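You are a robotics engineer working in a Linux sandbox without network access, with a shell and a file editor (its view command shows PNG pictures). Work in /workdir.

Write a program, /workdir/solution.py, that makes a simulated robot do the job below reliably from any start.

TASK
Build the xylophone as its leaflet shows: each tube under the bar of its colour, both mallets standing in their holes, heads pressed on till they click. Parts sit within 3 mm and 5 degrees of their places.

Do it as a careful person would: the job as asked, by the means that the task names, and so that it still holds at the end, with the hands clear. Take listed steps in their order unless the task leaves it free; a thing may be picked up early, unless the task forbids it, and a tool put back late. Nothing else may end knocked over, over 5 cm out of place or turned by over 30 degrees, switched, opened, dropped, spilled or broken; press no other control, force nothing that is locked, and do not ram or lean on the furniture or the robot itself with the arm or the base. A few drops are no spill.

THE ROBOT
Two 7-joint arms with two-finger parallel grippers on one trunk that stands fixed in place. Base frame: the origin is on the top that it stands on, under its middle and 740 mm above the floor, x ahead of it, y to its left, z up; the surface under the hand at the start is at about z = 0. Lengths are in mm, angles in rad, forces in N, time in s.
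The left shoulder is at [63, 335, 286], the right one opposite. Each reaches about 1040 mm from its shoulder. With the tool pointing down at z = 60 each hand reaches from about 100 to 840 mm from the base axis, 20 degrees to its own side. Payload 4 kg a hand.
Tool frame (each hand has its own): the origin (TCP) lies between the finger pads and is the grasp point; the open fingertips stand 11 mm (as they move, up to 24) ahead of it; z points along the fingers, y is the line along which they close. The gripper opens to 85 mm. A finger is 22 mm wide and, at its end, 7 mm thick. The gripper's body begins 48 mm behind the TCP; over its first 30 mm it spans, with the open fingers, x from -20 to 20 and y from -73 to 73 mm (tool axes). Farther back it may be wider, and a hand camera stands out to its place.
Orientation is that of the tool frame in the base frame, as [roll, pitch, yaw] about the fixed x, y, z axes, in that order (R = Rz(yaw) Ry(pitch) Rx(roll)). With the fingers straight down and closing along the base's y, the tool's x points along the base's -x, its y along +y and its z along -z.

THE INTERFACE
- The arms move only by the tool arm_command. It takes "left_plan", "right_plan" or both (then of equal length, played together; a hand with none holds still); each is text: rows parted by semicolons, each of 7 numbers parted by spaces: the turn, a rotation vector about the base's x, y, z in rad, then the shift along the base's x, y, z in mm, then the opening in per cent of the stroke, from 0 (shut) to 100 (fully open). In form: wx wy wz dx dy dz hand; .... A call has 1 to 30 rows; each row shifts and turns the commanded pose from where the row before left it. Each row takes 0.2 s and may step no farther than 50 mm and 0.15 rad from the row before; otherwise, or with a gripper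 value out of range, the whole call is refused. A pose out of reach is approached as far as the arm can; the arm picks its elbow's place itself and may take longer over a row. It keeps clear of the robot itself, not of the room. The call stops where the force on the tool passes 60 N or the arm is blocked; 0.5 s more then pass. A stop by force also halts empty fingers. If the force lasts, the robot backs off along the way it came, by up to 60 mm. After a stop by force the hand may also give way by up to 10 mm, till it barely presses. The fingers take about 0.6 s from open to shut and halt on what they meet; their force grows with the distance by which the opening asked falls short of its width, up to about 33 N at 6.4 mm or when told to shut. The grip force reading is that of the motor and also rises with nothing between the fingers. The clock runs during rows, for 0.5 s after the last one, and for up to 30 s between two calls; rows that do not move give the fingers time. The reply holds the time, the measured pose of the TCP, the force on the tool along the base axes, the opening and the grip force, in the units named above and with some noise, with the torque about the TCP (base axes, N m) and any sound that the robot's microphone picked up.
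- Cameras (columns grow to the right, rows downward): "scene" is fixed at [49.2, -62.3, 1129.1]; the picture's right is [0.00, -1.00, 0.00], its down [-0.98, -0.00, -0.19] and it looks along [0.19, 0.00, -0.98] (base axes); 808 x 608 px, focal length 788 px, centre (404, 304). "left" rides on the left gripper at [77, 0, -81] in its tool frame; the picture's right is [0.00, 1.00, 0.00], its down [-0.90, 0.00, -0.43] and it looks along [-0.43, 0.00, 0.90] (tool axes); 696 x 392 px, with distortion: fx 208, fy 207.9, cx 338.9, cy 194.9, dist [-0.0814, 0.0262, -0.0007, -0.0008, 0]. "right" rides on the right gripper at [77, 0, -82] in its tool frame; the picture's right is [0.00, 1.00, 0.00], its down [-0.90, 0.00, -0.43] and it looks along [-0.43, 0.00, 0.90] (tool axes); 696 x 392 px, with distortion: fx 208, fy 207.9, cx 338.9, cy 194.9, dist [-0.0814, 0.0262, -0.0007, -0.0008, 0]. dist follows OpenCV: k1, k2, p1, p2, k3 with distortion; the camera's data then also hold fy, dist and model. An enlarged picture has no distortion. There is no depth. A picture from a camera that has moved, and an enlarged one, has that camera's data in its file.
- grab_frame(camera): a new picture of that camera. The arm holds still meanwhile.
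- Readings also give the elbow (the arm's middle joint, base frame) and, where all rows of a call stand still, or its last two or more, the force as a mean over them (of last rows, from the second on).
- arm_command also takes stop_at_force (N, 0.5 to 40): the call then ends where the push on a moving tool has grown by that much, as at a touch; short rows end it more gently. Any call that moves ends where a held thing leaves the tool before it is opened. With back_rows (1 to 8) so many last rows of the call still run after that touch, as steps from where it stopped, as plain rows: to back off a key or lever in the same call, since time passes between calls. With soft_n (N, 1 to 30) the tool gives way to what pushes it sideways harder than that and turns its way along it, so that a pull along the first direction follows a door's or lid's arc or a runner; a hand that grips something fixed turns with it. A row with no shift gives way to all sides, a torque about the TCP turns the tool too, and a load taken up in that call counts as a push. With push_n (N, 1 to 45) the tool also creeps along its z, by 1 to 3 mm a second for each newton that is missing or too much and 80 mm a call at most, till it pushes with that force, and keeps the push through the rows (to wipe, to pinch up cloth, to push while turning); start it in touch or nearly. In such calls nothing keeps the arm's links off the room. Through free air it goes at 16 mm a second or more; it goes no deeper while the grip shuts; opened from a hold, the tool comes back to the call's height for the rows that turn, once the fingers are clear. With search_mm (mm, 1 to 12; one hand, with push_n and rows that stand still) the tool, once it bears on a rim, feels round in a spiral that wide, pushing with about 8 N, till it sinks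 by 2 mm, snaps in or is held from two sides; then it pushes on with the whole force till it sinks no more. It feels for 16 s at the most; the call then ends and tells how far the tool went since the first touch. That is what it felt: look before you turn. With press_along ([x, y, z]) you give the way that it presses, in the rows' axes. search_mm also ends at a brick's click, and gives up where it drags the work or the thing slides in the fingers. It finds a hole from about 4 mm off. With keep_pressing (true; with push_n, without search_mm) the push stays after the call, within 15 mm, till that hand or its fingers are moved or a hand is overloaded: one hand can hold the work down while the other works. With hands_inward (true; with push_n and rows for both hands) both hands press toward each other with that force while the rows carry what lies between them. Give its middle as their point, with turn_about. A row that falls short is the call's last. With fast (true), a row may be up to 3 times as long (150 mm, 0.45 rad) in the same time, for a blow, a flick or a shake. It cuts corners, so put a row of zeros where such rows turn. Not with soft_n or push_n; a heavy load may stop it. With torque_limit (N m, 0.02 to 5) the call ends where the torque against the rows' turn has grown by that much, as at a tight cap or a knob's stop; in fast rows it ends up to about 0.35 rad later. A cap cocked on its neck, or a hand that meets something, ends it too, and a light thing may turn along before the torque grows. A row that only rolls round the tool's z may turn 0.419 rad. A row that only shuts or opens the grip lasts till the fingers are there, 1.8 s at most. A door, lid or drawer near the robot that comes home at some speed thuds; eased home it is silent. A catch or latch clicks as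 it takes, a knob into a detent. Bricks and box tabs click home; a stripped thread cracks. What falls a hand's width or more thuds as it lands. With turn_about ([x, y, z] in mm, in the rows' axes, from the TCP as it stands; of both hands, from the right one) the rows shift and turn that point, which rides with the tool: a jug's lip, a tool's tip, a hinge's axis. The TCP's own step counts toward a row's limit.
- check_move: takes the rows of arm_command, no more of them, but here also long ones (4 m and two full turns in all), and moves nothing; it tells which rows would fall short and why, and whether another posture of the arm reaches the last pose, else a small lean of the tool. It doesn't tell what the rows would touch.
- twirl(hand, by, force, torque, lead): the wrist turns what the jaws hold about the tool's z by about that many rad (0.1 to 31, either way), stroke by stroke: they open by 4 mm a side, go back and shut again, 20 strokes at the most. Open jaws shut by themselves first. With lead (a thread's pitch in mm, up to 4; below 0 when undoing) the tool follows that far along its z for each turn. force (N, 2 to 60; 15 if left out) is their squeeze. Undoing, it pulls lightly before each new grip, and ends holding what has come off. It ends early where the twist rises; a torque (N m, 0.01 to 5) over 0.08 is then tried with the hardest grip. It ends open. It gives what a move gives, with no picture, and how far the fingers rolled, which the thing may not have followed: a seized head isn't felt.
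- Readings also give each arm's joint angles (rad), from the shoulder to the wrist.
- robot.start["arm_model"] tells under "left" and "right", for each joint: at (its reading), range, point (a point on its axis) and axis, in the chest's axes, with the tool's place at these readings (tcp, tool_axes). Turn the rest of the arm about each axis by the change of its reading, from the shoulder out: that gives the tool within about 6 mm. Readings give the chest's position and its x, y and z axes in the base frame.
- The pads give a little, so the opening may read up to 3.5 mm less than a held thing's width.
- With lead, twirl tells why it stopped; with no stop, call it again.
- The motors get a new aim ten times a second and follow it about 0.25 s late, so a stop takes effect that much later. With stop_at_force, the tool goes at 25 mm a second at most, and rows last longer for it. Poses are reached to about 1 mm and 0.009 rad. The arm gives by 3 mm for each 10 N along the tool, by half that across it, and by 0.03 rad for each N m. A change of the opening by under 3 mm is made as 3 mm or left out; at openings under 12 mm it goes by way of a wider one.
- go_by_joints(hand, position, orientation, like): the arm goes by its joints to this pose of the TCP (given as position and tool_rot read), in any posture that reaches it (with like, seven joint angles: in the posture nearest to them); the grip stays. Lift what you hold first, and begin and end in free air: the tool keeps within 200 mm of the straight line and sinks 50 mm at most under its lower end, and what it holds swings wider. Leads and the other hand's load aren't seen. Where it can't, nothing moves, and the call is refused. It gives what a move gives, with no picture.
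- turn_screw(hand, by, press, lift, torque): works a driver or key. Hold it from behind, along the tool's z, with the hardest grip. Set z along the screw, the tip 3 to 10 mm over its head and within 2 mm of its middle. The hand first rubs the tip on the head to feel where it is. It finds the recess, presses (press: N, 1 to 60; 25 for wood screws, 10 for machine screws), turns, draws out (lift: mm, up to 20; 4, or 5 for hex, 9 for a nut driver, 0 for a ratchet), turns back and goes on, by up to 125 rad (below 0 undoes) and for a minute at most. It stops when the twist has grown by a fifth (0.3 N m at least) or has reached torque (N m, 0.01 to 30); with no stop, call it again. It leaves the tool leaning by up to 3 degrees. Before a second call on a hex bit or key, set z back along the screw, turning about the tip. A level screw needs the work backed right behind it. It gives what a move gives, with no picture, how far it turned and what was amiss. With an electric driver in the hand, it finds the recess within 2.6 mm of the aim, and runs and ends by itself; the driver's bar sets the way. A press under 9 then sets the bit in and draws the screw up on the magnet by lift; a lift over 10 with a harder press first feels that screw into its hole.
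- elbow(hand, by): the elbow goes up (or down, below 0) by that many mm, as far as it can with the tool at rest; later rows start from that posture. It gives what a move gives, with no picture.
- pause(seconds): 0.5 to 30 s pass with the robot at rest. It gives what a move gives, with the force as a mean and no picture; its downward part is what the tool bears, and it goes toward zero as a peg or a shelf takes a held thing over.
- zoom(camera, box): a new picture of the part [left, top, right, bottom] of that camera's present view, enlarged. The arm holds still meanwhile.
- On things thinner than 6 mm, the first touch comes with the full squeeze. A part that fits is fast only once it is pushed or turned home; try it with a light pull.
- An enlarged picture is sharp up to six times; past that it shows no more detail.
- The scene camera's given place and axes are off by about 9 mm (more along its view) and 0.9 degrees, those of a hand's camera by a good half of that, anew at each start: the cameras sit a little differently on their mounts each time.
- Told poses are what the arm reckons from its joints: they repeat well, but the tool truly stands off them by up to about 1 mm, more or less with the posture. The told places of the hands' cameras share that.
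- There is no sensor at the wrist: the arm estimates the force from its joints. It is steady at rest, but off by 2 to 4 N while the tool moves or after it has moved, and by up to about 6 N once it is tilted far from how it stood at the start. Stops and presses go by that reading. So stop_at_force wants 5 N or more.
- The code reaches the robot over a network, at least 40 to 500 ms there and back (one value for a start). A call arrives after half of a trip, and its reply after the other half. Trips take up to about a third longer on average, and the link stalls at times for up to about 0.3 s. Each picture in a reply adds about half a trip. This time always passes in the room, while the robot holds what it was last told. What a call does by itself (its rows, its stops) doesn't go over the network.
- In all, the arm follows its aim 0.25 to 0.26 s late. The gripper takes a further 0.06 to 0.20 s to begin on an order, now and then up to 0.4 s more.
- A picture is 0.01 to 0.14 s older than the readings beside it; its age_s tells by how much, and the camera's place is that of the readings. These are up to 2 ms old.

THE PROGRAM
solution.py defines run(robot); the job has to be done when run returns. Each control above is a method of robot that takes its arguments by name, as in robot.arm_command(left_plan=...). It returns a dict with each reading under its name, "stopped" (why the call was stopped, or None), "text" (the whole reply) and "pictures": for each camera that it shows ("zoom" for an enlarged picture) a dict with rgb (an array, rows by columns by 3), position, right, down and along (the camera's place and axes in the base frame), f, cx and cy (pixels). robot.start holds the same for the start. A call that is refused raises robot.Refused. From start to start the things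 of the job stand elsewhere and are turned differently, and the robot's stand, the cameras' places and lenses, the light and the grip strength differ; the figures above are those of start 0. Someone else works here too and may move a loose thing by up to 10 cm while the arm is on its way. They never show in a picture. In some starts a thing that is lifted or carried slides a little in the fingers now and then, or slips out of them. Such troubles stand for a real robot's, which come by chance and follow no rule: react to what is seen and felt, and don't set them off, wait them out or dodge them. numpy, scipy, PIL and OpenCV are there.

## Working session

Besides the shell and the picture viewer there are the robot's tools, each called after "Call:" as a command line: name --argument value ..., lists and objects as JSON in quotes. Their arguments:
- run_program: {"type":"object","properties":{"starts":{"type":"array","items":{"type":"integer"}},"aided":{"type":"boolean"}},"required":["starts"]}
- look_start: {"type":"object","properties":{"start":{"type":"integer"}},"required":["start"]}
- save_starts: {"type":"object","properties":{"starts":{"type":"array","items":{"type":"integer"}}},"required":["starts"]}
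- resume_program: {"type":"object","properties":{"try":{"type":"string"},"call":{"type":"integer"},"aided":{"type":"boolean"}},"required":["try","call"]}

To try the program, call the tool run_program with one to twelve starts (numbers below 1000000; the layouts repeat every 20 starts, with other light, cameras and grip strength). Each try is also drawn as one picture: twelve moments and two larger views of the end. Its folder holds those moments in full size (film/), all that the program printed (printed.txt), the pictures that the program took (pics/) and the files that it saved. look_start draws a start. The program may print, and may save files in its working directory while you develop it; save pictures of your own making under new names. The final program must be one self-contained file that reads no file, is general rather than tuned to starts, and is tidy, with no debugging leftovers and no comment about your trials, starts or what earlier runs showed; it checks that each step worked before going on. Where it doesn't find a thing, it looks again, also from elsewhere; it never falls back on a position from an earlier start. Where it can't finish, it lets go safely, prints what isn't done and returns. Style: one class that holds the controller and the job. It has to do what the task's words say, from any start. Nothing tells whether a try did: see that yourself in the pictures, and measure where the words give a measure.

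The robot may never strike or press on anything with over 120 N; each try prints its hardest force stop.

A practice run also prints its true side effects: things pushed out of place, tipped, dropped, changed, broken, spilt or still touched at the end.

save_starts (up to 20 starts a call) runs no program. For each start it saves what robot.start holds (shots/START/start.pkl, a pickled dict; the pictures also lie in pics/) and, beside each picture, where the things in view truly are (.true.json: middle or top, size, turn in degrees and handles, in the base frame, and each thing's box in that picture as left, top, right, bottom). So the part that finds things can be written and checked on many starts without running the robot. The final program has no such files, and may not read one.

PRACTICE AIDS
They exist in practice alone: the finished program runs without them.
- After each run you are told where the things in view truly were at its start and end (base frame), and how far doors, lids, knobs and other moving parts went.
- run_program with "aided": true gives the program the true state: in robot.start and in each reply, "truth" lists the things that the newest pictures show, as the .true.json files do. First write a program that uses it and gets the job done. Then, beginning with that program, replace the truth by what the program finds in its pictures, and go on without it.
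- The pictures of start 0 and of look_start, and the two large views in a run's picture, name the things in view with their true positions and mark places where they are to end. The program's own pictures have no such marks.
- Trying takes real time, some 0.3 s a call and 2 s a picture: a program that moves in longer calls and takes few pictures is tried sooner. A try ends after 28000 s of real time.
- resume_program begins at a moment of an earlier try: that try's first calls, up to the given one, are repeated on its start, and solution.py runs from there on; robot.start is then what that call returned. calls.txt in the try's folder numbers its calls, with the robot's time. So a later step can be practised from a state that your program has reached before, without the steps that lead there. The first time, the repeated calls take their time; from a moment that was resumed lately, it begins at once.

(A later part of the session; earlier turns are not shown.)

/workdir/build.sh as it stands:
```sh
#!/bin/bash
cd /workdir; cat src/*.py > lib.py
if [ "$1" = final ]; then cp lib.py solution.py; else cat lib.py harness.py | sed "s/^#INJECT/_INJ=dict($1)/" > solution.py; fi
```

```bash
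cd /workdir; sed -n 1,470p src/f_job.py
```

```text
# ---------------------------------------------------------------- the job

SURE = 0.72          # agreement from which a thing counts as seen
OVERVIEW = 120.0     # height over a grip from which its surroundings are looked at
GUARD = 8.0          # force at which a careful move ends
AWKWARD = 5.0        # cost of a plan from which a change of grip is considered
SPREAD = 50.0        # opening of the fingers that drag a bar
SETBACKS = 10        # how often the work on one part may go wrong
ELSEWHERE = (-70, 110, 0)
WORKPLACE = (400, 560)  # how far from the frame, in x and y, the job's own things may be
LEAN = 2.2           # how far a mallet's head may stand off its place
PRESSES = (12, 17, 22, 27)
PECKS = ((0, 0), (0, 0), (0, 1.5), (0, -1.5), (2, 0), (-2, 0), (4, 0), (-4, 0))


class XylophoneBuilder:
    """Drives the two arms, keeps what is known of the table, and builds the xylophone."""

    def __init__(self, robot):
        self.robot, self.state = robot, dict(robot.start)
        self.arms = {hand: read_arm(robot.start, hand) for hand in HANDS}
        self.lenses = {hand: read_lens(robot.start["pictures"][hand], self.tool(hand))
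                       for hand in HANDS}
        self.aims = {hand: self.tool(hand) for hand in HANDS}
        self.openings = dict.fromkeys(HANDS, STROKE)
        self.hand = HANDS[0]
        self.steps = kit()
        self.parts = [part for step in self.steps for part in step]
        self.frame = self.leaflet = self.rest = self.held = self.part = self.trying = None
        self.frame_moved = self.clicked = self.reviewed = False
        self.stick_places = []

    # ------------------------------------------------------------ moving

    def reading(self, name):
        return np.array(self.state[f"{self.hand}_{name}"])

    def tool(self, hand=None):
        hand = hand or self.hand
        turn = Rotation.from_euler("xyz", self.state[f"{hand}_tool_rot"]).as_rotvec()
        return pose(self.state[f"{hand}_position"], turn)

    def play(self, poses, stride=46.0, **options):
        """Lead the working hand through poses; False if something stopped it."""
        rows = plan_rows([self.aims[self.hand], *poses], self.openings[self.hand], stride)
        for first in range(0, len(rows), 30):
            plan = {f"{self.hand}_plan": "; ".join(rows[first:first + 30])}
            self.state.update(self.robot.arm_command(**plan, **options))
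            self.aims[self.hand] = self.tool()
            self.clicked |= "heard: snap" in self.state["text"]
            self.check_hold()
            if self.state["stopped"]:
                return False
        lag = difference(poses[-1], self.tool())
        if "push_n" not in options:
            self.aims[self.hand] = nudged(poses[-1], lag * (0.3 if np.linalg.norm(lag[3:]) < 6 else 1))
        return np.linalg.norm(lag[3:]) < (2.5 if options else 6) and np.linalg.norm(lag[:3]) < 0.05

    def check_hold(self):
        if self.held and not -4 < self.reading("finger_gap") - self.held.width < 5:
            part, self.held = self.held.part, None
            part.pose, part.last_seen = None, self.reading("position") * (1, 1, 0)
            raise RuntimeError(f"the {part.name} slipped out")

    def reach(self, *poses, stride=46.0):
        """Go through poses in free air; False if the arm falls short of the last."""
        for way in (poses, poses[-1:]):
            if self.play([*way, poses[-1]], stride):
                return True
            if self.state["stopped"]:
                raise RuntimeError(f"the {self.hand} hand was stopped")
        return False

    def move(self, *poses, stride=46.0):
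        if not self.reach(*poses, stride=stride):
            raise RuntimeError(f"the {self.hand} hand did not get there")

    def feel(self, *poses, stride=5.0, force=GUARD):
        """Go slowly through poses; False if the hand touched something on the way."""
        return self.play(poses, stride, stop_at_force=force)

    def settle(self, target, tolerance=0.7):
        """Go to a nearby pose and correct until the held part's feet are in place."""
        feet = apply(inverse(self.held.pose), self.held.part.model.feet)
        for _ in range(4):
            self.move(target, stride=20)
            if np.linalg.norm(apply(target - self.tool(), feet)[:, :2], axis=1).max() < tolerance:
                return

    def set_opening(self, gap):
        self.openings[self.hand] = gap
        self.play([self.aims[self.hand]])

    def go_by_joints(self, target):
        angles = posture(self.arms[self.hand], target)
        self.state.update(self.robot.go_by_joints(
            hand=self.hand, position=target[:3, 3].tolist(),
            orientation=Rotation.from_matrix(target[:3, :3]).as_euler("xyz").tolist(),
            like=None if angles is None else angles.tolist()))
        self.aims[self.hand] = target
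        self.check_hold()

    def travel(self, target):
        """Go to a far pose, over everything that stands on the way."""
        arm = self.arms[self.hand]
        angles = posture(arm, target)
        if angles is None:
            raise RuntimeError(f"out of the {self.hand} hand's reach")
        wrist_turn = (self.reading("joint angles")[6] - angles[6]) * arm.axes[0, 2]
        way = sweep(arm.points[1], self.tool(), target, wrist_turn)
        body = hand_points(round(max(float(self.reading("finger_gap")), self.openings[self.hand])))
        if self.held:
            solids = placed_solids(self.held.part.model, inverse(self.held.pose))
            body = np.vstack([body, skin(solids, 12)])
        heights = np.maximum(self.heights(MARGINS[-1], wall=False), self.unknown_heights())
        way = [pose((min(0, self.wall() - apply(tool, body)[:, 0].max()), 0, 0)) @ tool for tool in way]
        lifts = [max(0, 25 - headroom(heights, apply(tool, body))) for tool in way]
        way = [raised(tool, lift) for tool, lift in zip(way, maximum_filter1d(lifts, 3))]
        plan = "; ".join(plan_rows([self.tool(), *way, target], STROKE, stride=1e3, turn=3))
        verdict = self.robot.check_move(**{f"{self.hand}_plan": plan})
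        if f"{self.hand} hand would fall short" in verdict or not self.reach(*way, target):
            top = max(tool[2, 3] for tool in way) + 60
            self.reach(raised(self.tool(), top - self.tool()[2, 3]))
            self.go_by_joints(raised(target, top - target[2, 3]))
            self.move(target)

    def parking(self):
        side = np.sign(self.arms[self.hand].points[1, 1])
        return downward((150, side * 650, 400), side * 1.3)

    def use(self, hand):
        """Make a hand the working one, with the other out of its way."""
        if hand != self.hand:
            self.travel(self.parking())
            self.hand = hand

    # ------------------------------------------------------------ what stands where

    def wall(self):
        if self.leaflet is None:
            return 1000.0
        return apply(self.leaflet, LEAFLET.solids[0].points)[:, 0].max() + 10

    def heights(self, margin=0, without=None, loose=True, wall=True):
        """The height map of all that is known, but for one part and the one in the hand."""
        solids = [lathe((40, 0), (40, 345), count=12)]
        solids += [lathe((56, 0), (56, 345), count=16) + arm.points[0] * (1, 1, 0)
                   for arm in self.arms.values()]
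        if wall:
            solids.append(block((self.wall(), 1050), (-1200, 1000), (0, 1000)))
        if self.leaflet is not None:
            solids += [apply(self.leaflet, step) for step in LEAFLET_STEPS]
        for model, placed in ((FRAME, self.frame), (REST, self.rest)):
            if placed is not None and (loose or model is FRAME):
                solids += placed_solids(model, placed)
        for part in self.parts:
            carried = self.held and part is self.held.part
            if part.pose is not None and part is not without and not carried and (loose or part.seated):
                solids += placed_solids(part.model, part.pose)
        return height_map(solids, margin)

    def maps(self, part):
        """The height maps on which the grips on a part are checked, from tight to roomy."""
        return [self.heights(margin, without=part) - (0 if margin else 1) for margin in MARGINS]

    def unknown_heights(self):
        """How high things may stand that are not on the map, as those of the neighbouring places."""
        if self.frame is None:
            return 90.0
        sides = [apply(pose(self.frame[:3, 3]), block((60, 700), (side * WORKPLACE[1] - side * 40, side * 1200),
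                                                      (0, 270))) for side in (-1, 1)]
        return np.maximum(height_map(sides), 90)

    def seat(self, part):
        return self.frame @ part.seat

    def shift_frame(self, frame):
        for part in self.parts:
            if part.seated:
                part.pose = frame @ inverse(self.frame) @ part.pose
        self.frame = frame

    # ------------------------------------------------------------ looking

    def photo(self, points):
        """An enlarged picture of the working hand's camera that shows these points."""
        lens = self.lenses[self.hand]
        reply = self.robot.zoom(camera=self.hand, box=zoom_box(lens, self.tool(), points))
        return make_view(reply["pictures"]["zoom"], lens, float(self.reading("finger_gap")))

    def survey(self, shift=(0, 0, 0)):
        """Pictures of the whole table, from both hands."""
        views = []
        for hand in sorted(HANDS, key=lambda hand: hand != self.hand):
            self.use(hand)
            self.set_opening(STROKE)
            outer, inner = (380, 60) if hand == "left" else (-620, -280)
            for x, y, pitch in ((330, outer, -12), (400, outer, 15), (400, inner, 15), (330, inner, -12)):
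                self.travel(downward(np.add((x, y, 390), shift), 0, pitch * DEG))
                views.append(self.photo(apply(self.tool(), block((-140, 260), (-380, 380), (400,)))))
        return views

    def assembly(self, frame):
        """The model and the height map of the frame as far as it is built, were it at a pose."""
        seated = [part for part in self.parts if part.seated]
        solids = [placed_solids(part.model, frame @ part.seat) for part in seated]
        return (frame_under([part for part in seated if part.model.kind == "bar"]),
                height_map(chain(placed_solids(FRAME, frame), *solids)))

    def sight_frame(self, view):
        """The pose at which a picture shows the frame best, wherever that is, with its agreement."""
        found, tried = [(0.0, None)], []
        for frame in frame_guesses(view):
            if not any(alike(frame, other, 12, 0.14) for other in tried):
                tried.append(frame)
                model, heights = self.assembly(raised(frame, -12))
                for reach in (10, 4):
                    frame = fit([view], model, frame, (0.03, 0.03, 0.1, 15, 15, 10), reach, heights)
                score, share = agreement(view, model, frame, heights)
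                found.append((score * (share > 0.25), frame))
        return max(found, key=lambda item: item[0])

    def place_frame(self, views, guess):
        """Take up the level pose near a guess at which the frame fits all the pictures."""
        guess = levelled(guess)
        model, heights = self.assembly(guess)
        self.shift_frame(fit(views, model, guess, (1e-4, 1e-4, 0.03, 12, 12, 0.1), 12, heights))

    def find_frame(self, views):
        """Find the frame by its rings; False if no picture shows it."""
        score, frame = max(map(self.sight_frame, views), key=lambda item: item[0])
        if score > 0.6:
            self.place_frame(views, frame)
        return score > 0.6

    def find_leaflet(self, views):
        heights = height_map(placed_solids(FRAME, self.frame))
        foot = pose(self.frame[:3, 3])
        views = [view for view in views if contour(view, LEAFLET, foot @ pose((140, 0, 0))).share > 0.15]
        found = [fit(views, LEAFLET, foot @ pose((x, y, 0)), (1e-4, 1e-4, 0.1, 50, 50, 0.1), 40, heights)
                 for x in (110, 150, 190) for y in (-60, 0, 60)]
        self.leaflet = max(found, key=lambda leaflet: sum(
            np.prod(agreement(view, LEAFLET, leaflet, heights)) for view in views))

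    def find_parts(self, views):
        """Take up the places of all the loose parts that the pictures show, and list those."""
        heights = self.heights(loose=False, wall=False)
        waiting = [part for part in self.parts if not part.seated
                   and (part.pose is None or at_rest(part.model, part.pose))]
        models = {id(part.model): part.model for part in waiting}.values()
        found = [(score, share, model, placed) for model in models for view in views
                 for score, share, placed in sightings(view, model, heights)
                 if share > (0.85 if model.kind == "stick" else 0.55) and self.within_bounds(placed)]
        seen = []
        for score, _, model, placed in sorted(found, key=lambda item: -item[0] * min(item[1], 0.9)):
            def distance(part):
                if part.pose is None:
                    return 150
                return np.linalg.norm((middle_of(part.model, part.pose) - middle_of(model, placed))[:2])

            twins = [part for part in waiting if part.model is model]
            if not twins or any(distance(part) < 20 for part in seen):
                continue
            part = min(twins, key=distance)
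            if score > (SURE if part.pose is None else SURE - 0.1 if distance(part) < 12 else SURE + 0.1):
                part.pose, part.last_seen = placed, middle_of(model, placed)
                waiting.remove(part)
                seen.append(part)
        self.find_rest()
        return seen

    def within_bounds(self, placed):
        return (np.abs(placed - self.frame)[:2, 3] < WORKPLACE).all()

    def find_fallen(self, part, views, spot):
        """Take up the pose of a lost part if the pictures show it fallen over or lying on something."""
        known = placed_solids(FRAME, self.frame)[1:] + placed_solids(LEAFLET, self.leaflet)
        for other in self.parts:
            if other.pose is not None and other is not part:
                known += placed_solids(other.model, other.pose)
        found = tumbles(views, part.model, spot, known, self.heights(without=part, wall=False))
        if found:
            part.pose = on_table(part.model, max(found, key=lambda item: item[0])[1])

    def find_rest(self):
        """The rest lies under the two sticks as long as they lie side by side."""
        sticks = [part.pose for part in self.steps[2]
                  if part.pose is not None and at_rest(part.model, part.pose)]
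        if len(sticks) == 2 and sticks[0][:3, 2] @ sticks[1][:3, 2] > 0.99:
            first, second = (apply(stick, (0, 0, STICK_LENGTH / 2)) for stick in sticks)
            x, y, _ = sticks[0][:3, 2] + sticks[1][:3, 2]
            if abs(np.linalg.norm(first - second) - 48) < 6:
                self.rest = pose((first + second) / 2 * (1, 1, 0), np.arctan2(y, x) * UP)

    def lookouts(self, hand, point, distance, yaws, slant):
        """For each yaw that allows it, a tool pose from which the camera looks down at a point."""
        arm, lens = self.arms[hand], self.lenses[hand]
        maps = [np.maximum(self.heights(25), self.unknown_heights())]
        x, y, _ = point - arm.points[1]
        for yaw in np.arctan2(y, x) + np.array(yaws):
            options = []
            for lean, side in [(0, 0), *product((0.35, 0.7), np.arange(0, 360, 45) * DEG)]:
                tool = pose(point, lean * np.array([np.cos(side), np.sin(side), 0])) @ downward((0, 0, 0), yaw)
                tool = tool @ pose(-lens.mount[:3, 3] - distance * unit(np.array([-slant, 0, 1])))
                options.append(Record(tool=tool, cost=lean + crowding(maps, tool, [STROKE])))
            best = cheapest(arm, options, 0)
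            if best:
                yield best.tool

    def calibrate(self):
        """Find how the working hand's camera sits on its mount, from three views of the frame."""
        lens, views, frames = self.lenses[self.hand], [], []
        top = apply(self.frame, block((-75, 75), (-145, 145), (PLATE_TOP,)))
        for tool in list(self.lookouts(self.hand, top.mean(axis=0), 260, (-1.3, 0.1, 1.5), 0.15)):
            self.travel(tool)
            view = self.photo(top)
            score, frame = self.sight_frame(view)
            if score > SURE:
                views.append(view)
                frames.append(frame)
        if len(views) > 1:
            lens.correction, error = mount_correction(views, frames)
            lens.sure = error < 1.5
            for view in views:
                view.camera = view.told @ lens.correction
            self.place_frame(views, frames[0])

    def past_load(self, view):
        """The view without what the part in the hand hides."""
        if not self.held:
            return view
        return masked(view, placed_solids(self.held.part.model, view.tool @ inverse(self.held.pose)))

    def follow_frame(self, view):
        """The frame's pose in a picture, or None; the more of it shows, the more its known pose follows."""
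        view, heights = self.past_load(view), self.heights(wall=False)
        frame = fit([view], FRAME, self.frame, (1e-4, 1e-4, 0.001, 0.4, 0.4, 0.3), 4, heights)
        score, share = agreement(view, FRAME, frame, heights)
        if score < 0.5:
            return None if share > 0.1 else self.frame
        self.shift_frame(levelled(nudged(self.frame, share * difference(self.frame, frame))))
        return frame

    def look_around(self):
        """The first look: the frame, the leaflet, the cameras' mounts and the parts."""
        views = self.survey()
        for lens in self.lenses.values():
            lens.cast = colour_cast([view for view in views if view.lens is lens])
        if not self.find_frame(views) and not self.find_frame(self.survey(ELSEWHERE)):
            raise RuntimeError("the frame is not in sight")
        self.find_leaflet(views)
        for hand in sorted(HANDS, key=lambda hand: hand != self.hand):
            self.use(hand)
            self.calibrate()
        for view in views:
            view.camera = view.told @ view.lens.correction
        self.find_leaflet(views)
        self.stick_places = [part.pose for part in self.find_parts(views) if part.model.kind == "stick"]

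    def searches(self, point):
        """A point, and then one spot after another round the frame, with pictures from several sides."""
        spots = [self.frame[:3, 3] + (x, y, 0) for x in (-190, 130) for y in (-400, -135, 135, 400)]
        if point is not None:
            spots = [point] + sorted(spots, key=lambda spot: np.linalg.norm(spot - point))
        for spot in spots:
            hands = [self.hand] + [hand for hand in HANDS if hand != self.hand and not self.held]
            tools = {hand: list(self.lookouts(hand, spot, 330, (0, 2, -2), 0.36)) for hand in hands}
            self.use(max(hands, key=lambda hand: len(tools[hand])))
            views = []
            for tool in tools[self.hand]:
                if self.attempt(self.travel, tool):
                    views.append(self.past_load(self.photo(circle(200, spot))))
            if views:
                yield spot, views

    def look_for_frame(self):
        if not any(self.find_frame(views) for _, views in self.searches(self.frame[:3, 3] + PLATE_TOP * UP)):
            raise RuntimeError("the frame is not in sight")
        self.frame_moved = False

    def look_for(self, part):
        self.set_opening(STROKE)
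        for spot, views in self.searches(part.last_seen):
            if any(self.sits(part, [view]) for view in views) or self.sits(part, views):
                return
            self.find_parts(views)
            heights = self.heights(without=part, wall=False)
            if part.pose is None or support(views, part.model, part.pose, heights)[0] < SURE:
                self.find_fallen(part, views, spot)
            if part.pose is not None:
                return
        raise RuntimeError(f"the {part.name} is not in sight")

    def sits(self, part, views):
        """Whether pictures show a part in its seat; it then counts as seated."""
        seat, heights = self.seat(part), self.heights(without=part, wall=False)
        standing = part.base or part
        placed = fit(views, part.model, seat, (0.02, 0.02, 0.005, 0.4, 0.4, 4), 8 if part.base else 4,
                     heights, pose(apply(self.seat(standing), (0, 0, standing.depth / 2))))
        score, share = support(views, part.model, placed, heights)
        if score > (0.4 if part.base else 0.55) and share > 0.2:
            part.seated = abs(placed[2, 3] - seat[2, 3]) < 3.5
            if part.seated or len(views) > 1:
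                part.pose = seat if part.seated and not part.base else placed
        return part.seated

    def review(self):
        """Look the finished work over; a part that is not seen in its seat counts as lost."""
        _, views = next(self.searches(self.frame[:3, 3] + PIN_TOP * UP))
        for part in chain(*self.steps[1:]):
            known, part.seated = part.pose, False
            if not any(self.sits(part, [view]) for view in views):
                part.pose, part.last_seen = None, middle_of(part.model, known)
        self.reviewed = not self.due()

    # ------------------------------------------------------------ planning

    def due(self):
        """The parts of the leaflet's first unfinished step that are not yet seated."""
        waiting = ([part for part in step if not part.seated] for step in self.steps)
        return next(filter(None, waiting), [])

    def spare_places(self, part):
        """Poses in which a part can be set down clear of the others, the nearest first."""
        model, near = part.model, middle_of(part.model, part.pose)
        spots = [self.frame[:3, 3] + (x, side * y, 0)
                 for x in (-130, -30, 70) for y in range(230, 480, 60) for side in (-1, 1)]
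        if model.kind == "stick":
            places = self.stick_places
        elif model.kind == "bar":
            places = [pose(spot, yaw * DEG * UP) for spot in spots for yaw in range(0, 360, 45)]
        else:
            places = map(pose, spots)
        heights = self.heights(20, without=part)
        body = skin([piece.points for piece in model.solids], 8)
        floor = 21 if model.kind == "stick" else 0
        free = [placed for placed in places if height_under(heights, apply(placed, body)).max() <= floor]
        return sorted(free, key=lambda placed: np.linalg.norm(placed[:3, 3] - near))

    def goals_aside(self, part):
        """Where a part may be let go: flat, or tipped if it is a bar whose dot is not up."""
        places = self.spare_places(part)
        if part.model.kind != "bar" or part.pose[2, 2] > 0.6:
            return places
        return [placed @ tip for placed in places[:32] for tip in tipped(part.model)]

    def ways_to_take(self, part, placed, grip, maps):
        options = []
        roll = 0.14 if at_rest(part.model, placed) else 0.72
        for spin in spins(part.model):
            tool = placed @ spin @ grip.pose
            if tool[2, 2] < -0.45 and abs(tool[2, 1]) < roll:
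                room, gap = min((crowding(maps, tool, [grip.width + extra, grip.width]) + price, grip.width + extra)
                                for extra, price in ((20, 0), (12, 0.3), (7, 0.9)))
                eye = apply(raised(tool, 30), self.lenses[self.hand].mount[:3, 3])
                hidden = not in_sight(maps[0], apply(tool, [(0, 0, finger_tip(grip.width) - 12)]), eye)[0]
                options.append(Record(tool=tool, width=grip.width, gap=gap, room=room, cost=room + 2.0 * hidden
                                      + 3 * max(abs(tool[2, 1]) - 0.14, 0) + mistrust(part, tool)))
        return options

    def ways_to_leave(self, part, grip, maps, goals):
        options, width = [], grip.width
        for goal, spin in product(goals, spins(part.model)[::1 if len(goals) == 1 else 3]):
            tool = goal @ spin @ grip.pose
            if tool[2, 2] < 0.05 and abs(tool[2, 1]) < 0.75:
                drops = part.model.drops if alike(goal, self.seat(part), 1) else (0,)
                cost, drop = min((crowding(maps, raised(tool, drop), [width + 6, width]) + 0.12 * drop, drop)
                                 for drop in drops)
```

```bash
cd /workdir; sed -n 471,930p src/f_job.py
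```

```text
                if part.model.kind == "bar":
                    cost += 6 * (1 - goal[2, 2])
                options.append(Record(tool=tool, goal=goal, spin=spin, drop=drop, cost=cost + mistrust(part, tool)))
        return options

    def plan_for(self, part, placed, goals, limit=np.inf):
        """The cheapest hand and grip that take a part from a pose and bring it to a goal, or None."""
        maps = self.maps(part)
        best = None
        for grip in grips(part.model):
            if grip.cost >= limit:
                break
            takes = self.ways_to_take(part, placed, grip, maps)
            if all(np.isinf(option.cost) for option in takes):
                continue
            leaves = self.ways_to_leave(part, grip, maps, goals)
            for hand in HANDS:
                take = self.lenses[hand].sure and cheapest(self.arms[hand], takes, OVERVIEW)
                leave = take and cheapest(self.arms[hand], leaves, part.depth + 60)
                if leave:
                    cost = (grip.cost + take.cost + leave.cost + (hand != self.hand)
                            + sum(failure.hand == hand for failure in part.failures))
                    if cost < limit:
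                        best, limit = Record(hand=hand, take=take, leave=leave, cost=cost), cost
        return best

    def plan(self, part):
        """How to seat a part, or to set it aside if it is not due or gives a better grip then."""
        due, seat = part in self.due(), self.seat(part)
        direct = self.plan_for(part, part.pose, [seat]) if due else None
        if direct and direct.cost < AWKWARD or np.isinf(self.ease(part)):
            return direct
        goals = [goal for goal in self.goals_aside(part) if not alike(goal, part.pose, 25, 1)]
        if due and goals and at_rest(part.model, goals[0]):
            limit = direct.cost - 1.5 if direct else np.inf
            goals = [goal for goal in goals[:24] if self.plan_for(part, goal, [seat], limit)]
        return goals and self.plan_for(part, part.pose, goals) or direct

    def plan_drag(self, part):
        """How to draw a bar that lies on the table to where the fingers have room, or None."""
        top = np.vstack(placed_solids(part.model, part.pose))[:, 2].max()
        if part.model.kind != "bar" or top > part.model.width + 3 or self.ease(part) < AWKWARD:
            return None
        seated = [other for other in self.parts if other.seated]
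        heights = self.supposing(seated, None, lambda: self.heights(without=part))
        middle = middle_of(part.model, part.pose)
        body = middle + 0.85 * (skin(placed_solids(part.model, part.pose), 4) - middle) / (0.87, 1, 1)
        yaw, maps, plans = np.arctan2(part.pose[1, 0], part.pose[0, 0]), self.maps(part), []
        presses = [downward((*middle[:2], top), yaw + side * 90 * DEG, pitch * DEG)
                   @ pose((np.sign(pitch) * PAD_HALF_WIDTH, 0, -finger_tip(SPREAD)))
                   for side in (-1, 1) for pitch in (0, -15, 15, -30, 30)]
        for heading, length in product(yaw + np.arange(0, 360, 45) * DEG, (25, 50, 90, 140)):
            shift = length * np.array([np.cos(heading), np.sin(heading), 0])
            if any(height_under(heights, body + share * shift).max() > 0 for share in np.linspace(0.1, 1, 10)):
                continue
            cost = length / 40 + self.supposing([part], pose(shift) @ part.pose, lambda: self.ease(part))
            options = [Record(tool=tool, shift=shift, cost=cost + 4 * (1 + tool[2, 2]) + mistrust(part, tool) + max(
                crowding(maps, pose(share * shift + 2 * UP) @ tool, [SPREAD]) for share in (0, 0.5, 1)))
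                for tool in presses]
            for hand in HANDS:
                best = self.lenses[hand].sure and cheapest(self.arms[hand], options, OVERVIEW)
                if best and posture(self.arms[hand], pose(shift) @ best.tool) is not None:
                    plans.append(Record(hand=hand, part=part, **vars(best)))
        return min(plans, key=lambda plan: plan.cost, default=None)

    def neighbours(self, point, reach):
        """The loose parts round a point, the nearest first."""
        def distance(part):
            return np.linalg.norm((middle_of(part.model, part.pose) - point)[:2])

        loose = [part for part in self.parts if part.pose is not None and not part.seated]
        return sorted((part for part in loose if distance(part) < reach), key=distance)

    def supposing(self, parts, placed, question):
        """The answer to a question if these parts were at a pose, or gone."""
        poses = [part.pose for part in parts]
        for part in parts:
            part.pose = placed
        answer = question()
        for part, before in zip(parts, poses):
            part.pose = before
        return answer

    def trapped_by(self, part):
        """A loose part that would be hard to take from under this one, once it is seated."""
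        seat = self.seat(part)
        for other in self.neighbours(seat[:3, 3], 220) if part.model.kind == "bar" else ():
            if other is not part:
                later = self.supposing([part], seat, lambda: self.ease(other))
                if later > 2.5 and later > self.ease(other) + 1 and self.plan(other):
                    return other
        return None

    def blocked_by(self, part):
        """The nearest loose part that can be taken, if this one has a roomy grip without its neighbours."""
        near = self.neighbours(middle_of(part.model, part.pose), 170)[1:]
        if not self.supposing(near, None, lambda: self.roomy(part)):
            return None
        return next(filter(self.roomy, near), None)

    def roomy(self, part):
        plan = self.plan(part)
        return bool(plan) and plan.cost < CROWDING_COSTS[1]

    def ease(self, part):
        """The cost of the best grip on a part, wherever it is to go."""
        maps = self.maps(part)
        best = np.inf
        for grip in grips(part.model):
            if grip.cost < best:
                takes = self.ways_to_take(part, part.pose, grip, maps)
                for arm in self.arms.values():
                    take = takes and cheapest(arm, takes, OVERVIEW)
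                    best = min(best, grip.cost + take.cost) if take else best
        return best

    def choose(self, waiting):
        """The part to handle next: one that is due or in the way; None if none can be taken."""
        waiting = sorted(waiting, key=lambda part: (at_rest(part.model, part.pose), part.setbacks))
        for part in filter(self.roomy, waiting):
            return self.trapped_by(part) or part
        for part in chain(filter(None, map(self.blocked_by, waiting)), filter(self.plan, waiting)):
            return part
        return None

    # ------------------------------------------------------------ taking

    def confirm(self, part, view=None):
        """Measure a resting part's place anew."""
        view = view or self.photo(np.vstack(placed_solids(part.model, part.pose)))
        heights = self.heights(without=part, loose=False, wall=False)
        loose = 1e-4 if at_rest(part.model, part.pose) else 0.01
        placed = fit([view], part.model, part.pose, (loose, loose, 0.03, 3, 3, 1), 4, heights,
                     pose(middle_of(part.model, part.pose)))
        score, share = agreement(view, part.model, placed, heights)
        if score > (0.55 if at_rest(part.model, part.pose) else 0.35):
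            part.pose, part.last_seen = on_table(part.model, placed), middle_of(part.model, placed)
        elif share > 0.1:
            part.pose = None
            raise RuntimeError(f"the {part.name} is not where it was")

    def hover(self, part):
        """Go over a part and look at it and its surroundings, until the plan for it holds."""
        for crowded in (0, 1.5, 1.5, 1.5):
            plan = self.plan(part)
            if not plan:
                break
            self.use(plan.hand)
            self.trying = Record(hand=self.hand, tool=plan.take.tool)
            self.openings[self.hand] = STROKE
            self.travel(raised(plan.take.tool, OVERVIEW))
            view = self.photo(circle(120, middle_of(part.model, part.pose)))
            grip = inverse(part.pose) @ plan.take.tool
            if part not in self.find_parts([view]):
                self.confirm(part, view)
            maps = self.maps(part)
            for tool in (part.pose @ spin @ grip for spin in spins(part.model)):
                if alike(tool, plan.take.tool, 20, 0.13) and crowding(
                        maps, tool, [plan.take.gap, plan.take.width]) <= max(plan.take.room, crowded):
                    plan.take.tool = tool
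                    return plan
        raise RuntimeError(f"there is no grip on the {part.name}")

    def take(self, part):
        """Pick a part up, with looks at it from close by and just before the fingers shut."""
        plan = self.hover(part)
        grip = inverse(part.pose) @ plan.take.tool
        self.openings[self.hand] = plan.take.gap
        self.move(raised(plan.take.tool, OVERVIEW), raised(plan.take.tool, 30), stride=30)
        try:
            self.confirm(part)
            tool = part.pose @ grip
            if not self.feel(raised(tool, 20), tool):
                raise RuntimeError(f"the fingers touched something beside the {part.name}")
            self.confirm(part)
            self.set_opening(0)
            self.held = Record(part=part, width=plan.take.width,
                               pose=centred(part.model, inverse(part.pose) @ self.tool()))
            self.check_hold()
        except RuntimeError:
            self.let_go(plan.take.gap)
            raise
        self.move(raised(self.tool(), 40), stride=15)
        return plan

    def let_go(self, gap):
        """Open the fingers and draw the hand up."""
        self.held = None
        self.set_opening(gap)
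        self.move(raised(self.tool(), 25), stride=10)
        self.move(raised(self.tool(), 70), stride=30)

    def measure_grip(self, view):
        """Find how the part sits between the fingers, in case it has slid."""
        model = self.held.part.model
        axes = view.tool @ pose((0, 0, finger_tip(self.held.width) - 6))
        guess = view.tool @ inverse(self.held.pose)
        found = [(fit([view], model, guess, (0.01, 1e-4, 0.01, 0.02, 0.7, 0.02), 2, axes=axes), 0.0)]
        if model.kind == "head":
            slides, spread = [(shift, 0) for shift in (0, 3, -3)], (0.01, 0.01, 0.01, 2, 0.7, 2)
        else:
            slides = [(0, tilt) for tilt in (0, 0.12, -0.12, 0.25, -0.25)]
            spread = (0.01, 0.06, 0.01, 2, 0.7, 2)
        for shift, tilt in slides:
            slid = axes @ pose((shift, 0, 0), (0, tilt, 0)) @ inverse(axes) @ guess
            doubt = 0.4 * abs(tilt) + 0.02 * abs(shift) + (0.08 if model.kind in ("tube", "head") else -0.02)
            found.append((fit([view], model, slid, spread, 4 if shift else 8, axes=axes), doubt))
        scores = [agreement(view, model, placed)[0] - doubt for placed, doubt in found]
        if max(scores) < 0.33:
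            raise RuntimeError(f"the {self.held.part.name} is not seen between the fingers")
        self.held.pose = inverse(found[np.argmax(scores)][0]) @ view.tool

    # ------------------------------------------------------------ seating

    def carry(self, part, goals, height):
        """Bring the held part over the best of its goals."""
        ways = self.ways_to_leave(part, self.held, self.maps(part), goals)
        leave = cheapest(self.arms[self.hand], ways, height)
        if not leave:
            raise RuntimeError(f"there is no room to set the {part.name} down")
        self.trying = Record(hand=self.hand, tool=leave.tool)
        self.travel(raised(leave.tool, height))
        return leave

    def aim(self, part, spin, wary):
        """Look at the held part and its seat: the tool's poses at the seat's mouth and in the seat."""
        placed = self.tool() @ inverse(self.held.pose)
        body = circle(15, 40 * UP) if part.model.kind == "stick" else part.model.solids[0].points
        view = self.photo(np.vstack([apply(placed, body), circle(15, placed[:3, 3]),
                                     circle(35, self.seat(part)[:3, 3] + part.depth * UP)]))
        self.measure_grip(view)
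        frame = self.follow_stick(part.base, view) if part.base else self.follow_frame(view)
        if frame is None and wary:
            self.frame_moved, self.trying = True, None
            raise RuntimeError("the frame is not where it was")
        if frame is None and part.base:
            part.base.pose, part.base.seated = None, False
            raise RuntimeError(f"the {part.base.name} is not seen standing")
        frame = self.frame if frame is None else frame
        home = frame @ part.seat @ spin @ self.held.pose
        return pose(self.lean(part) + part.depth * UP) @ home, home

    def follow_stick(self, stick, view):
        """Bring a standing stick's pose up to date: the frame's pose, or None if it is not seen."""
        view, heights = self.past_load(view), self.heights(without=stick, wall=False)
        placed = fit([view], stick.model, stick.pose, (0.02, 0.02, 1e-4, 0.3, 0.3, 0.1), 4, heights,
                     pose(apply(self.seat(stick), (0, 0, HOLE_DEPTH / 2))))
        if agreement(view, stick.model, placed, heights)[0] < 0.4:
            return None
        stick.pose = placed
        return self.frame

    def lean(self, part):
        """How far the tip of the stick that is to bear a part leans out of the upright."""
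        if not part.base:
            return np.zeros(3)
        return apply(part.base.pose - self.seat(part.base), (0, 0, STICK_LENGTH))

    def enter(self, part, mouth, drop):
        """Lower the held part from over its seat's mouth; False if it does not go in."""
        def depth():
            return mouth[2, 3] - self.tool()[2, 3]

        self.settle(raised(mouth, 4))
        self.feel(raised(mouth, -7), stride=2)
        if depth() < part.model.entry or part.base:
            return depth() > part.model.entry
        way = part.depth - drop - 0.5
        self.feel(raised(self.aims[self.hand], depth() - way), force=1.5 * GUARD)
        if depth() < 0.6 * way or part.model.kind != "bar":
            return depth() > 0.6 * way
        grip = self.held.pose
        self.measure_grip(self.photo(placed_solids(part.model, self.tool() @ inverse(grip))[0]))
        return alike(grip, self.held.pose, 6, 0.05)

    def press(self, home):
        """Push the held head down its stick, harder each time; False if it does not go home."""
        def upright(depth):
            return raised(home, self.tool()[2, 3] - home[2, 3] - depth)

        self.clicked = False
        self.settle(upright(0))
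        for force in PRESSES:
            self.feel(upright(force + 6), stride=2, force=force)
            if self.clicked or self.tool()[2, 3] < home[2, 3] - 5:
                break
        if self.clicked:
            self.feel(upright(24), stride=2, force=max(force, PRESSES[2]))
        if abs(self.tool()[2, 3] - home[2, 3]) > (5 if self.clicked else 2):
            return False
        self.settle(upright(-0.5))
        return True

    def stand_upright(self, head):
        """Let go of a head that is on its stick, and set the mallet straight if it leans."""
        grip, gap = self.held, head.model.width + 12
        home = self.tool()
        for _ in range(3):
            self.let_go(gap)
            self.check_seat(head)
            lean = (head.pose - self.seat(head))[:3, 3] * (1, 1, 0)
            if np.linalg.norm(lean) < LEAN:
                return
            self.feel(raised(pose(lean) @ home, 30), pose(lean) @ home, stride=10)
            self.set_opening(0)
            self.held = grip
            self.check_hold()
            home = pose(-0.3 * lean) @ home
            self.settle(home)
        self.let_go(gap)

    def insert(self, part, wary=True):
        """Carry the held part to its seat, lower it in, let go and check that it sits."""
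        for _ in range(2):
            grip = self.held.pose
            leave = self.carry(part, [self.seat(part)], part.depth + 55)
            mouth, home = self.aim(part, leave.spin, wary)
            if alike(grip, self.held.pose, 2.5, 0.04):
                break
        for along, aside in PECKS:
            self.move(raised(mouth, 30 if part.base else 18), stride=20)
            mouth, home = self.aim(part, leave.spin, wary)
            across = unit(mouth[:3, 1] * (1, 1, 0))
            offset = pose(along * np.cross(across, UP) + aside * across)
            if self.enter(part, offset @ mouth, leave.drop) and (not part.base or self.press(home)):
                break
            self.move(raised(self.tool(), mouth[2, 3] + 8 - self.tool()[2, 3]), stride=10)
        else:
            self.frame_moved = wary
            raise RuntimeError(f"the {part.name} does not go in")
        if part.base:
            self.stand_upright(part)
        else:
            self.let_go(part.model.width + 6)
            self.check_seat(part)

    def check_seat(self, part):
        """Look at a part that has just been let go in its seat."""
        part.pose, part.last_seen = self.seat(part), self.seat(part)[:3, 3]
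        view = self.photo(np.vstack([circle(70, middle_of(part.model, part.pose)),
                                     *placed_solids(part.model, part.pose)]))
        self.follow_frame(view)
        part.pose, part.seated = None, False
        if not self.sits(part, [view]):
            raise RuntimeError(f"the {part.name} does not sit")

    def set_aside(self, part, places):
        """Set the held part down on the table."""
        leave = self.carry(part, places, 45)
        self.feel(raised(leave.tool, 20), raised(leave.tool, -3))
        part.pose = leave.goal if at_rest(part.model, leave.goal) else None
        part.last_seen = middle_of(part.model, leave.goal)
        self.let_go(self.held.width + 12)

    def make_room(self, waiting):
        """Draw a bar that is wedged in out into the open, under two fingertips."""
        near = [self.neighbours(middle_of(part.model, part.pose), 80) for part in waiting]
        plan = next(filter(None, map(self.plan_drag, chain(waiting, *near))), None)
        if not plan:
            self.part.pose = None
            raise RuntimeError(f"there is no grip on the {self.part.name}")
        part = self.part = plan.part
        part.setbacks += 1
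        self.use(plan.hand)
        self.trying, self.openings[self.hand] = plan, SPREAD
        self.travel(raised(plan.tool, OVERVIEW))
        self.move(raised(plan.tool, 30), stride=30)
        press = inverse(part.pose) @ plan.tool
        self.confirm(part)
        self.feel(raised(part.pose @ press, 10), raised(part.pose @ press, -6), stride=3)
        self.play([pose(plan.shift) @ self.tool()], stride=6, push_n=GUARD, press_along=[0, 0, -1])
        part.pose, part.last_seen = None, middle_of(part.model, part.pose) + plan.shift
        self.let_go(SPREAD)

    # ------------------------------------------------------------ the whole

    def unfold(self):
        """Bring both arms from their starting postures to the sides."""
        for self.hand in HANDS:
            x, y, _ = self.reading("position")
            self.move(pose((min(x, 420), y, 410) - self.reading("position")) @ self.tool())
        for self.hand in HANDS:
            self.go_by_joints(self.parking())
        self.hand = HANDS[0]

    def advance(self, waiting):
        """Do the next thing that the job needs."""
        self.trying = None
        lost = [part for part in self.parts if part.pose is None
                and (part.setbacks < 2 or part in waiting)]
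        if self.frame_moved:
            self.look_for_frame()
            if self.held:
                self.insert(self.held.part, wary=False)
        elif self.held:
            self.set_aside(self.held.part, self.goals_aside(self.held.part))
        elif lost:
            self.part = lost[0]
            self.look_for(self.part)
        elif not waiting:
            self.review()
        else:
            self.part = waiting[0]
            chosen = self.choose(waiting)
            if chosen:
                self.handle(chosen)
            else:
                self.make_room(waiting)

    def handle(self, part):
        """Take a part and seat it, or set it aside if that is the plan."""
        self.part = part
        goal = self.take(part).leave.goal
        if alike(goal, self.seat(part), 10):
            self.insert(part)
        else:
            part.setbacks += 1
            self.set_aside(part, [goal])

    def put_down(self):
        """Lower what the hand still holds until it rests, and let go."""
        if self.held:
            self.feel(raised(self.tool(), -self.tool()[2, 3]))
            self.let_go(STROKE)

    def attempt(self, action, *arguments):
        """Do something; False, with a word on why, if it went wrong."""
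        try:
            action(*arguments)
        except (RuntimeError, ValueError, cv2.error, self.robot.Refused) as trouble:
            print(f"Setback: {trouble}.")
            return False
        return True

    def build(self):
        ready = any(self.attempt(self.unfold) and self.attempt(self.look_around) for _ in range(2))
        while ready and not self.reviewed and all(part.setbacks < SETBACKS for part in self.parts):
            if not self.attempt(self.advance, self.due()):
                self.part.setbacks += 1
                if self.trying and self.part.pose is not None:
                    self.part.failures.append(self.trying)
        if self.held:
            self.attempt(self.set_aside, self.held.part, self.goals_aside(self.held.part))
        self.attempt(self.put_down)
        self.attempt(self.travel, self.parking())
        missing = [part.name for part in self.parts if not part.seated]
        print(f"Not in place: {', '.join(missing)}." if missing else "The xylophone is built.")


def run(robot):
    XylophoneBuilder(robot).build()
```

```bash
cd /workdir; ./build.sh; grep -n "_INJ=" solution.py; cp -r src old/src_018
```

```text
1940:_DROP=[False];_RNG=[None];_INJ={}
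1941:_INJ=dict()
```

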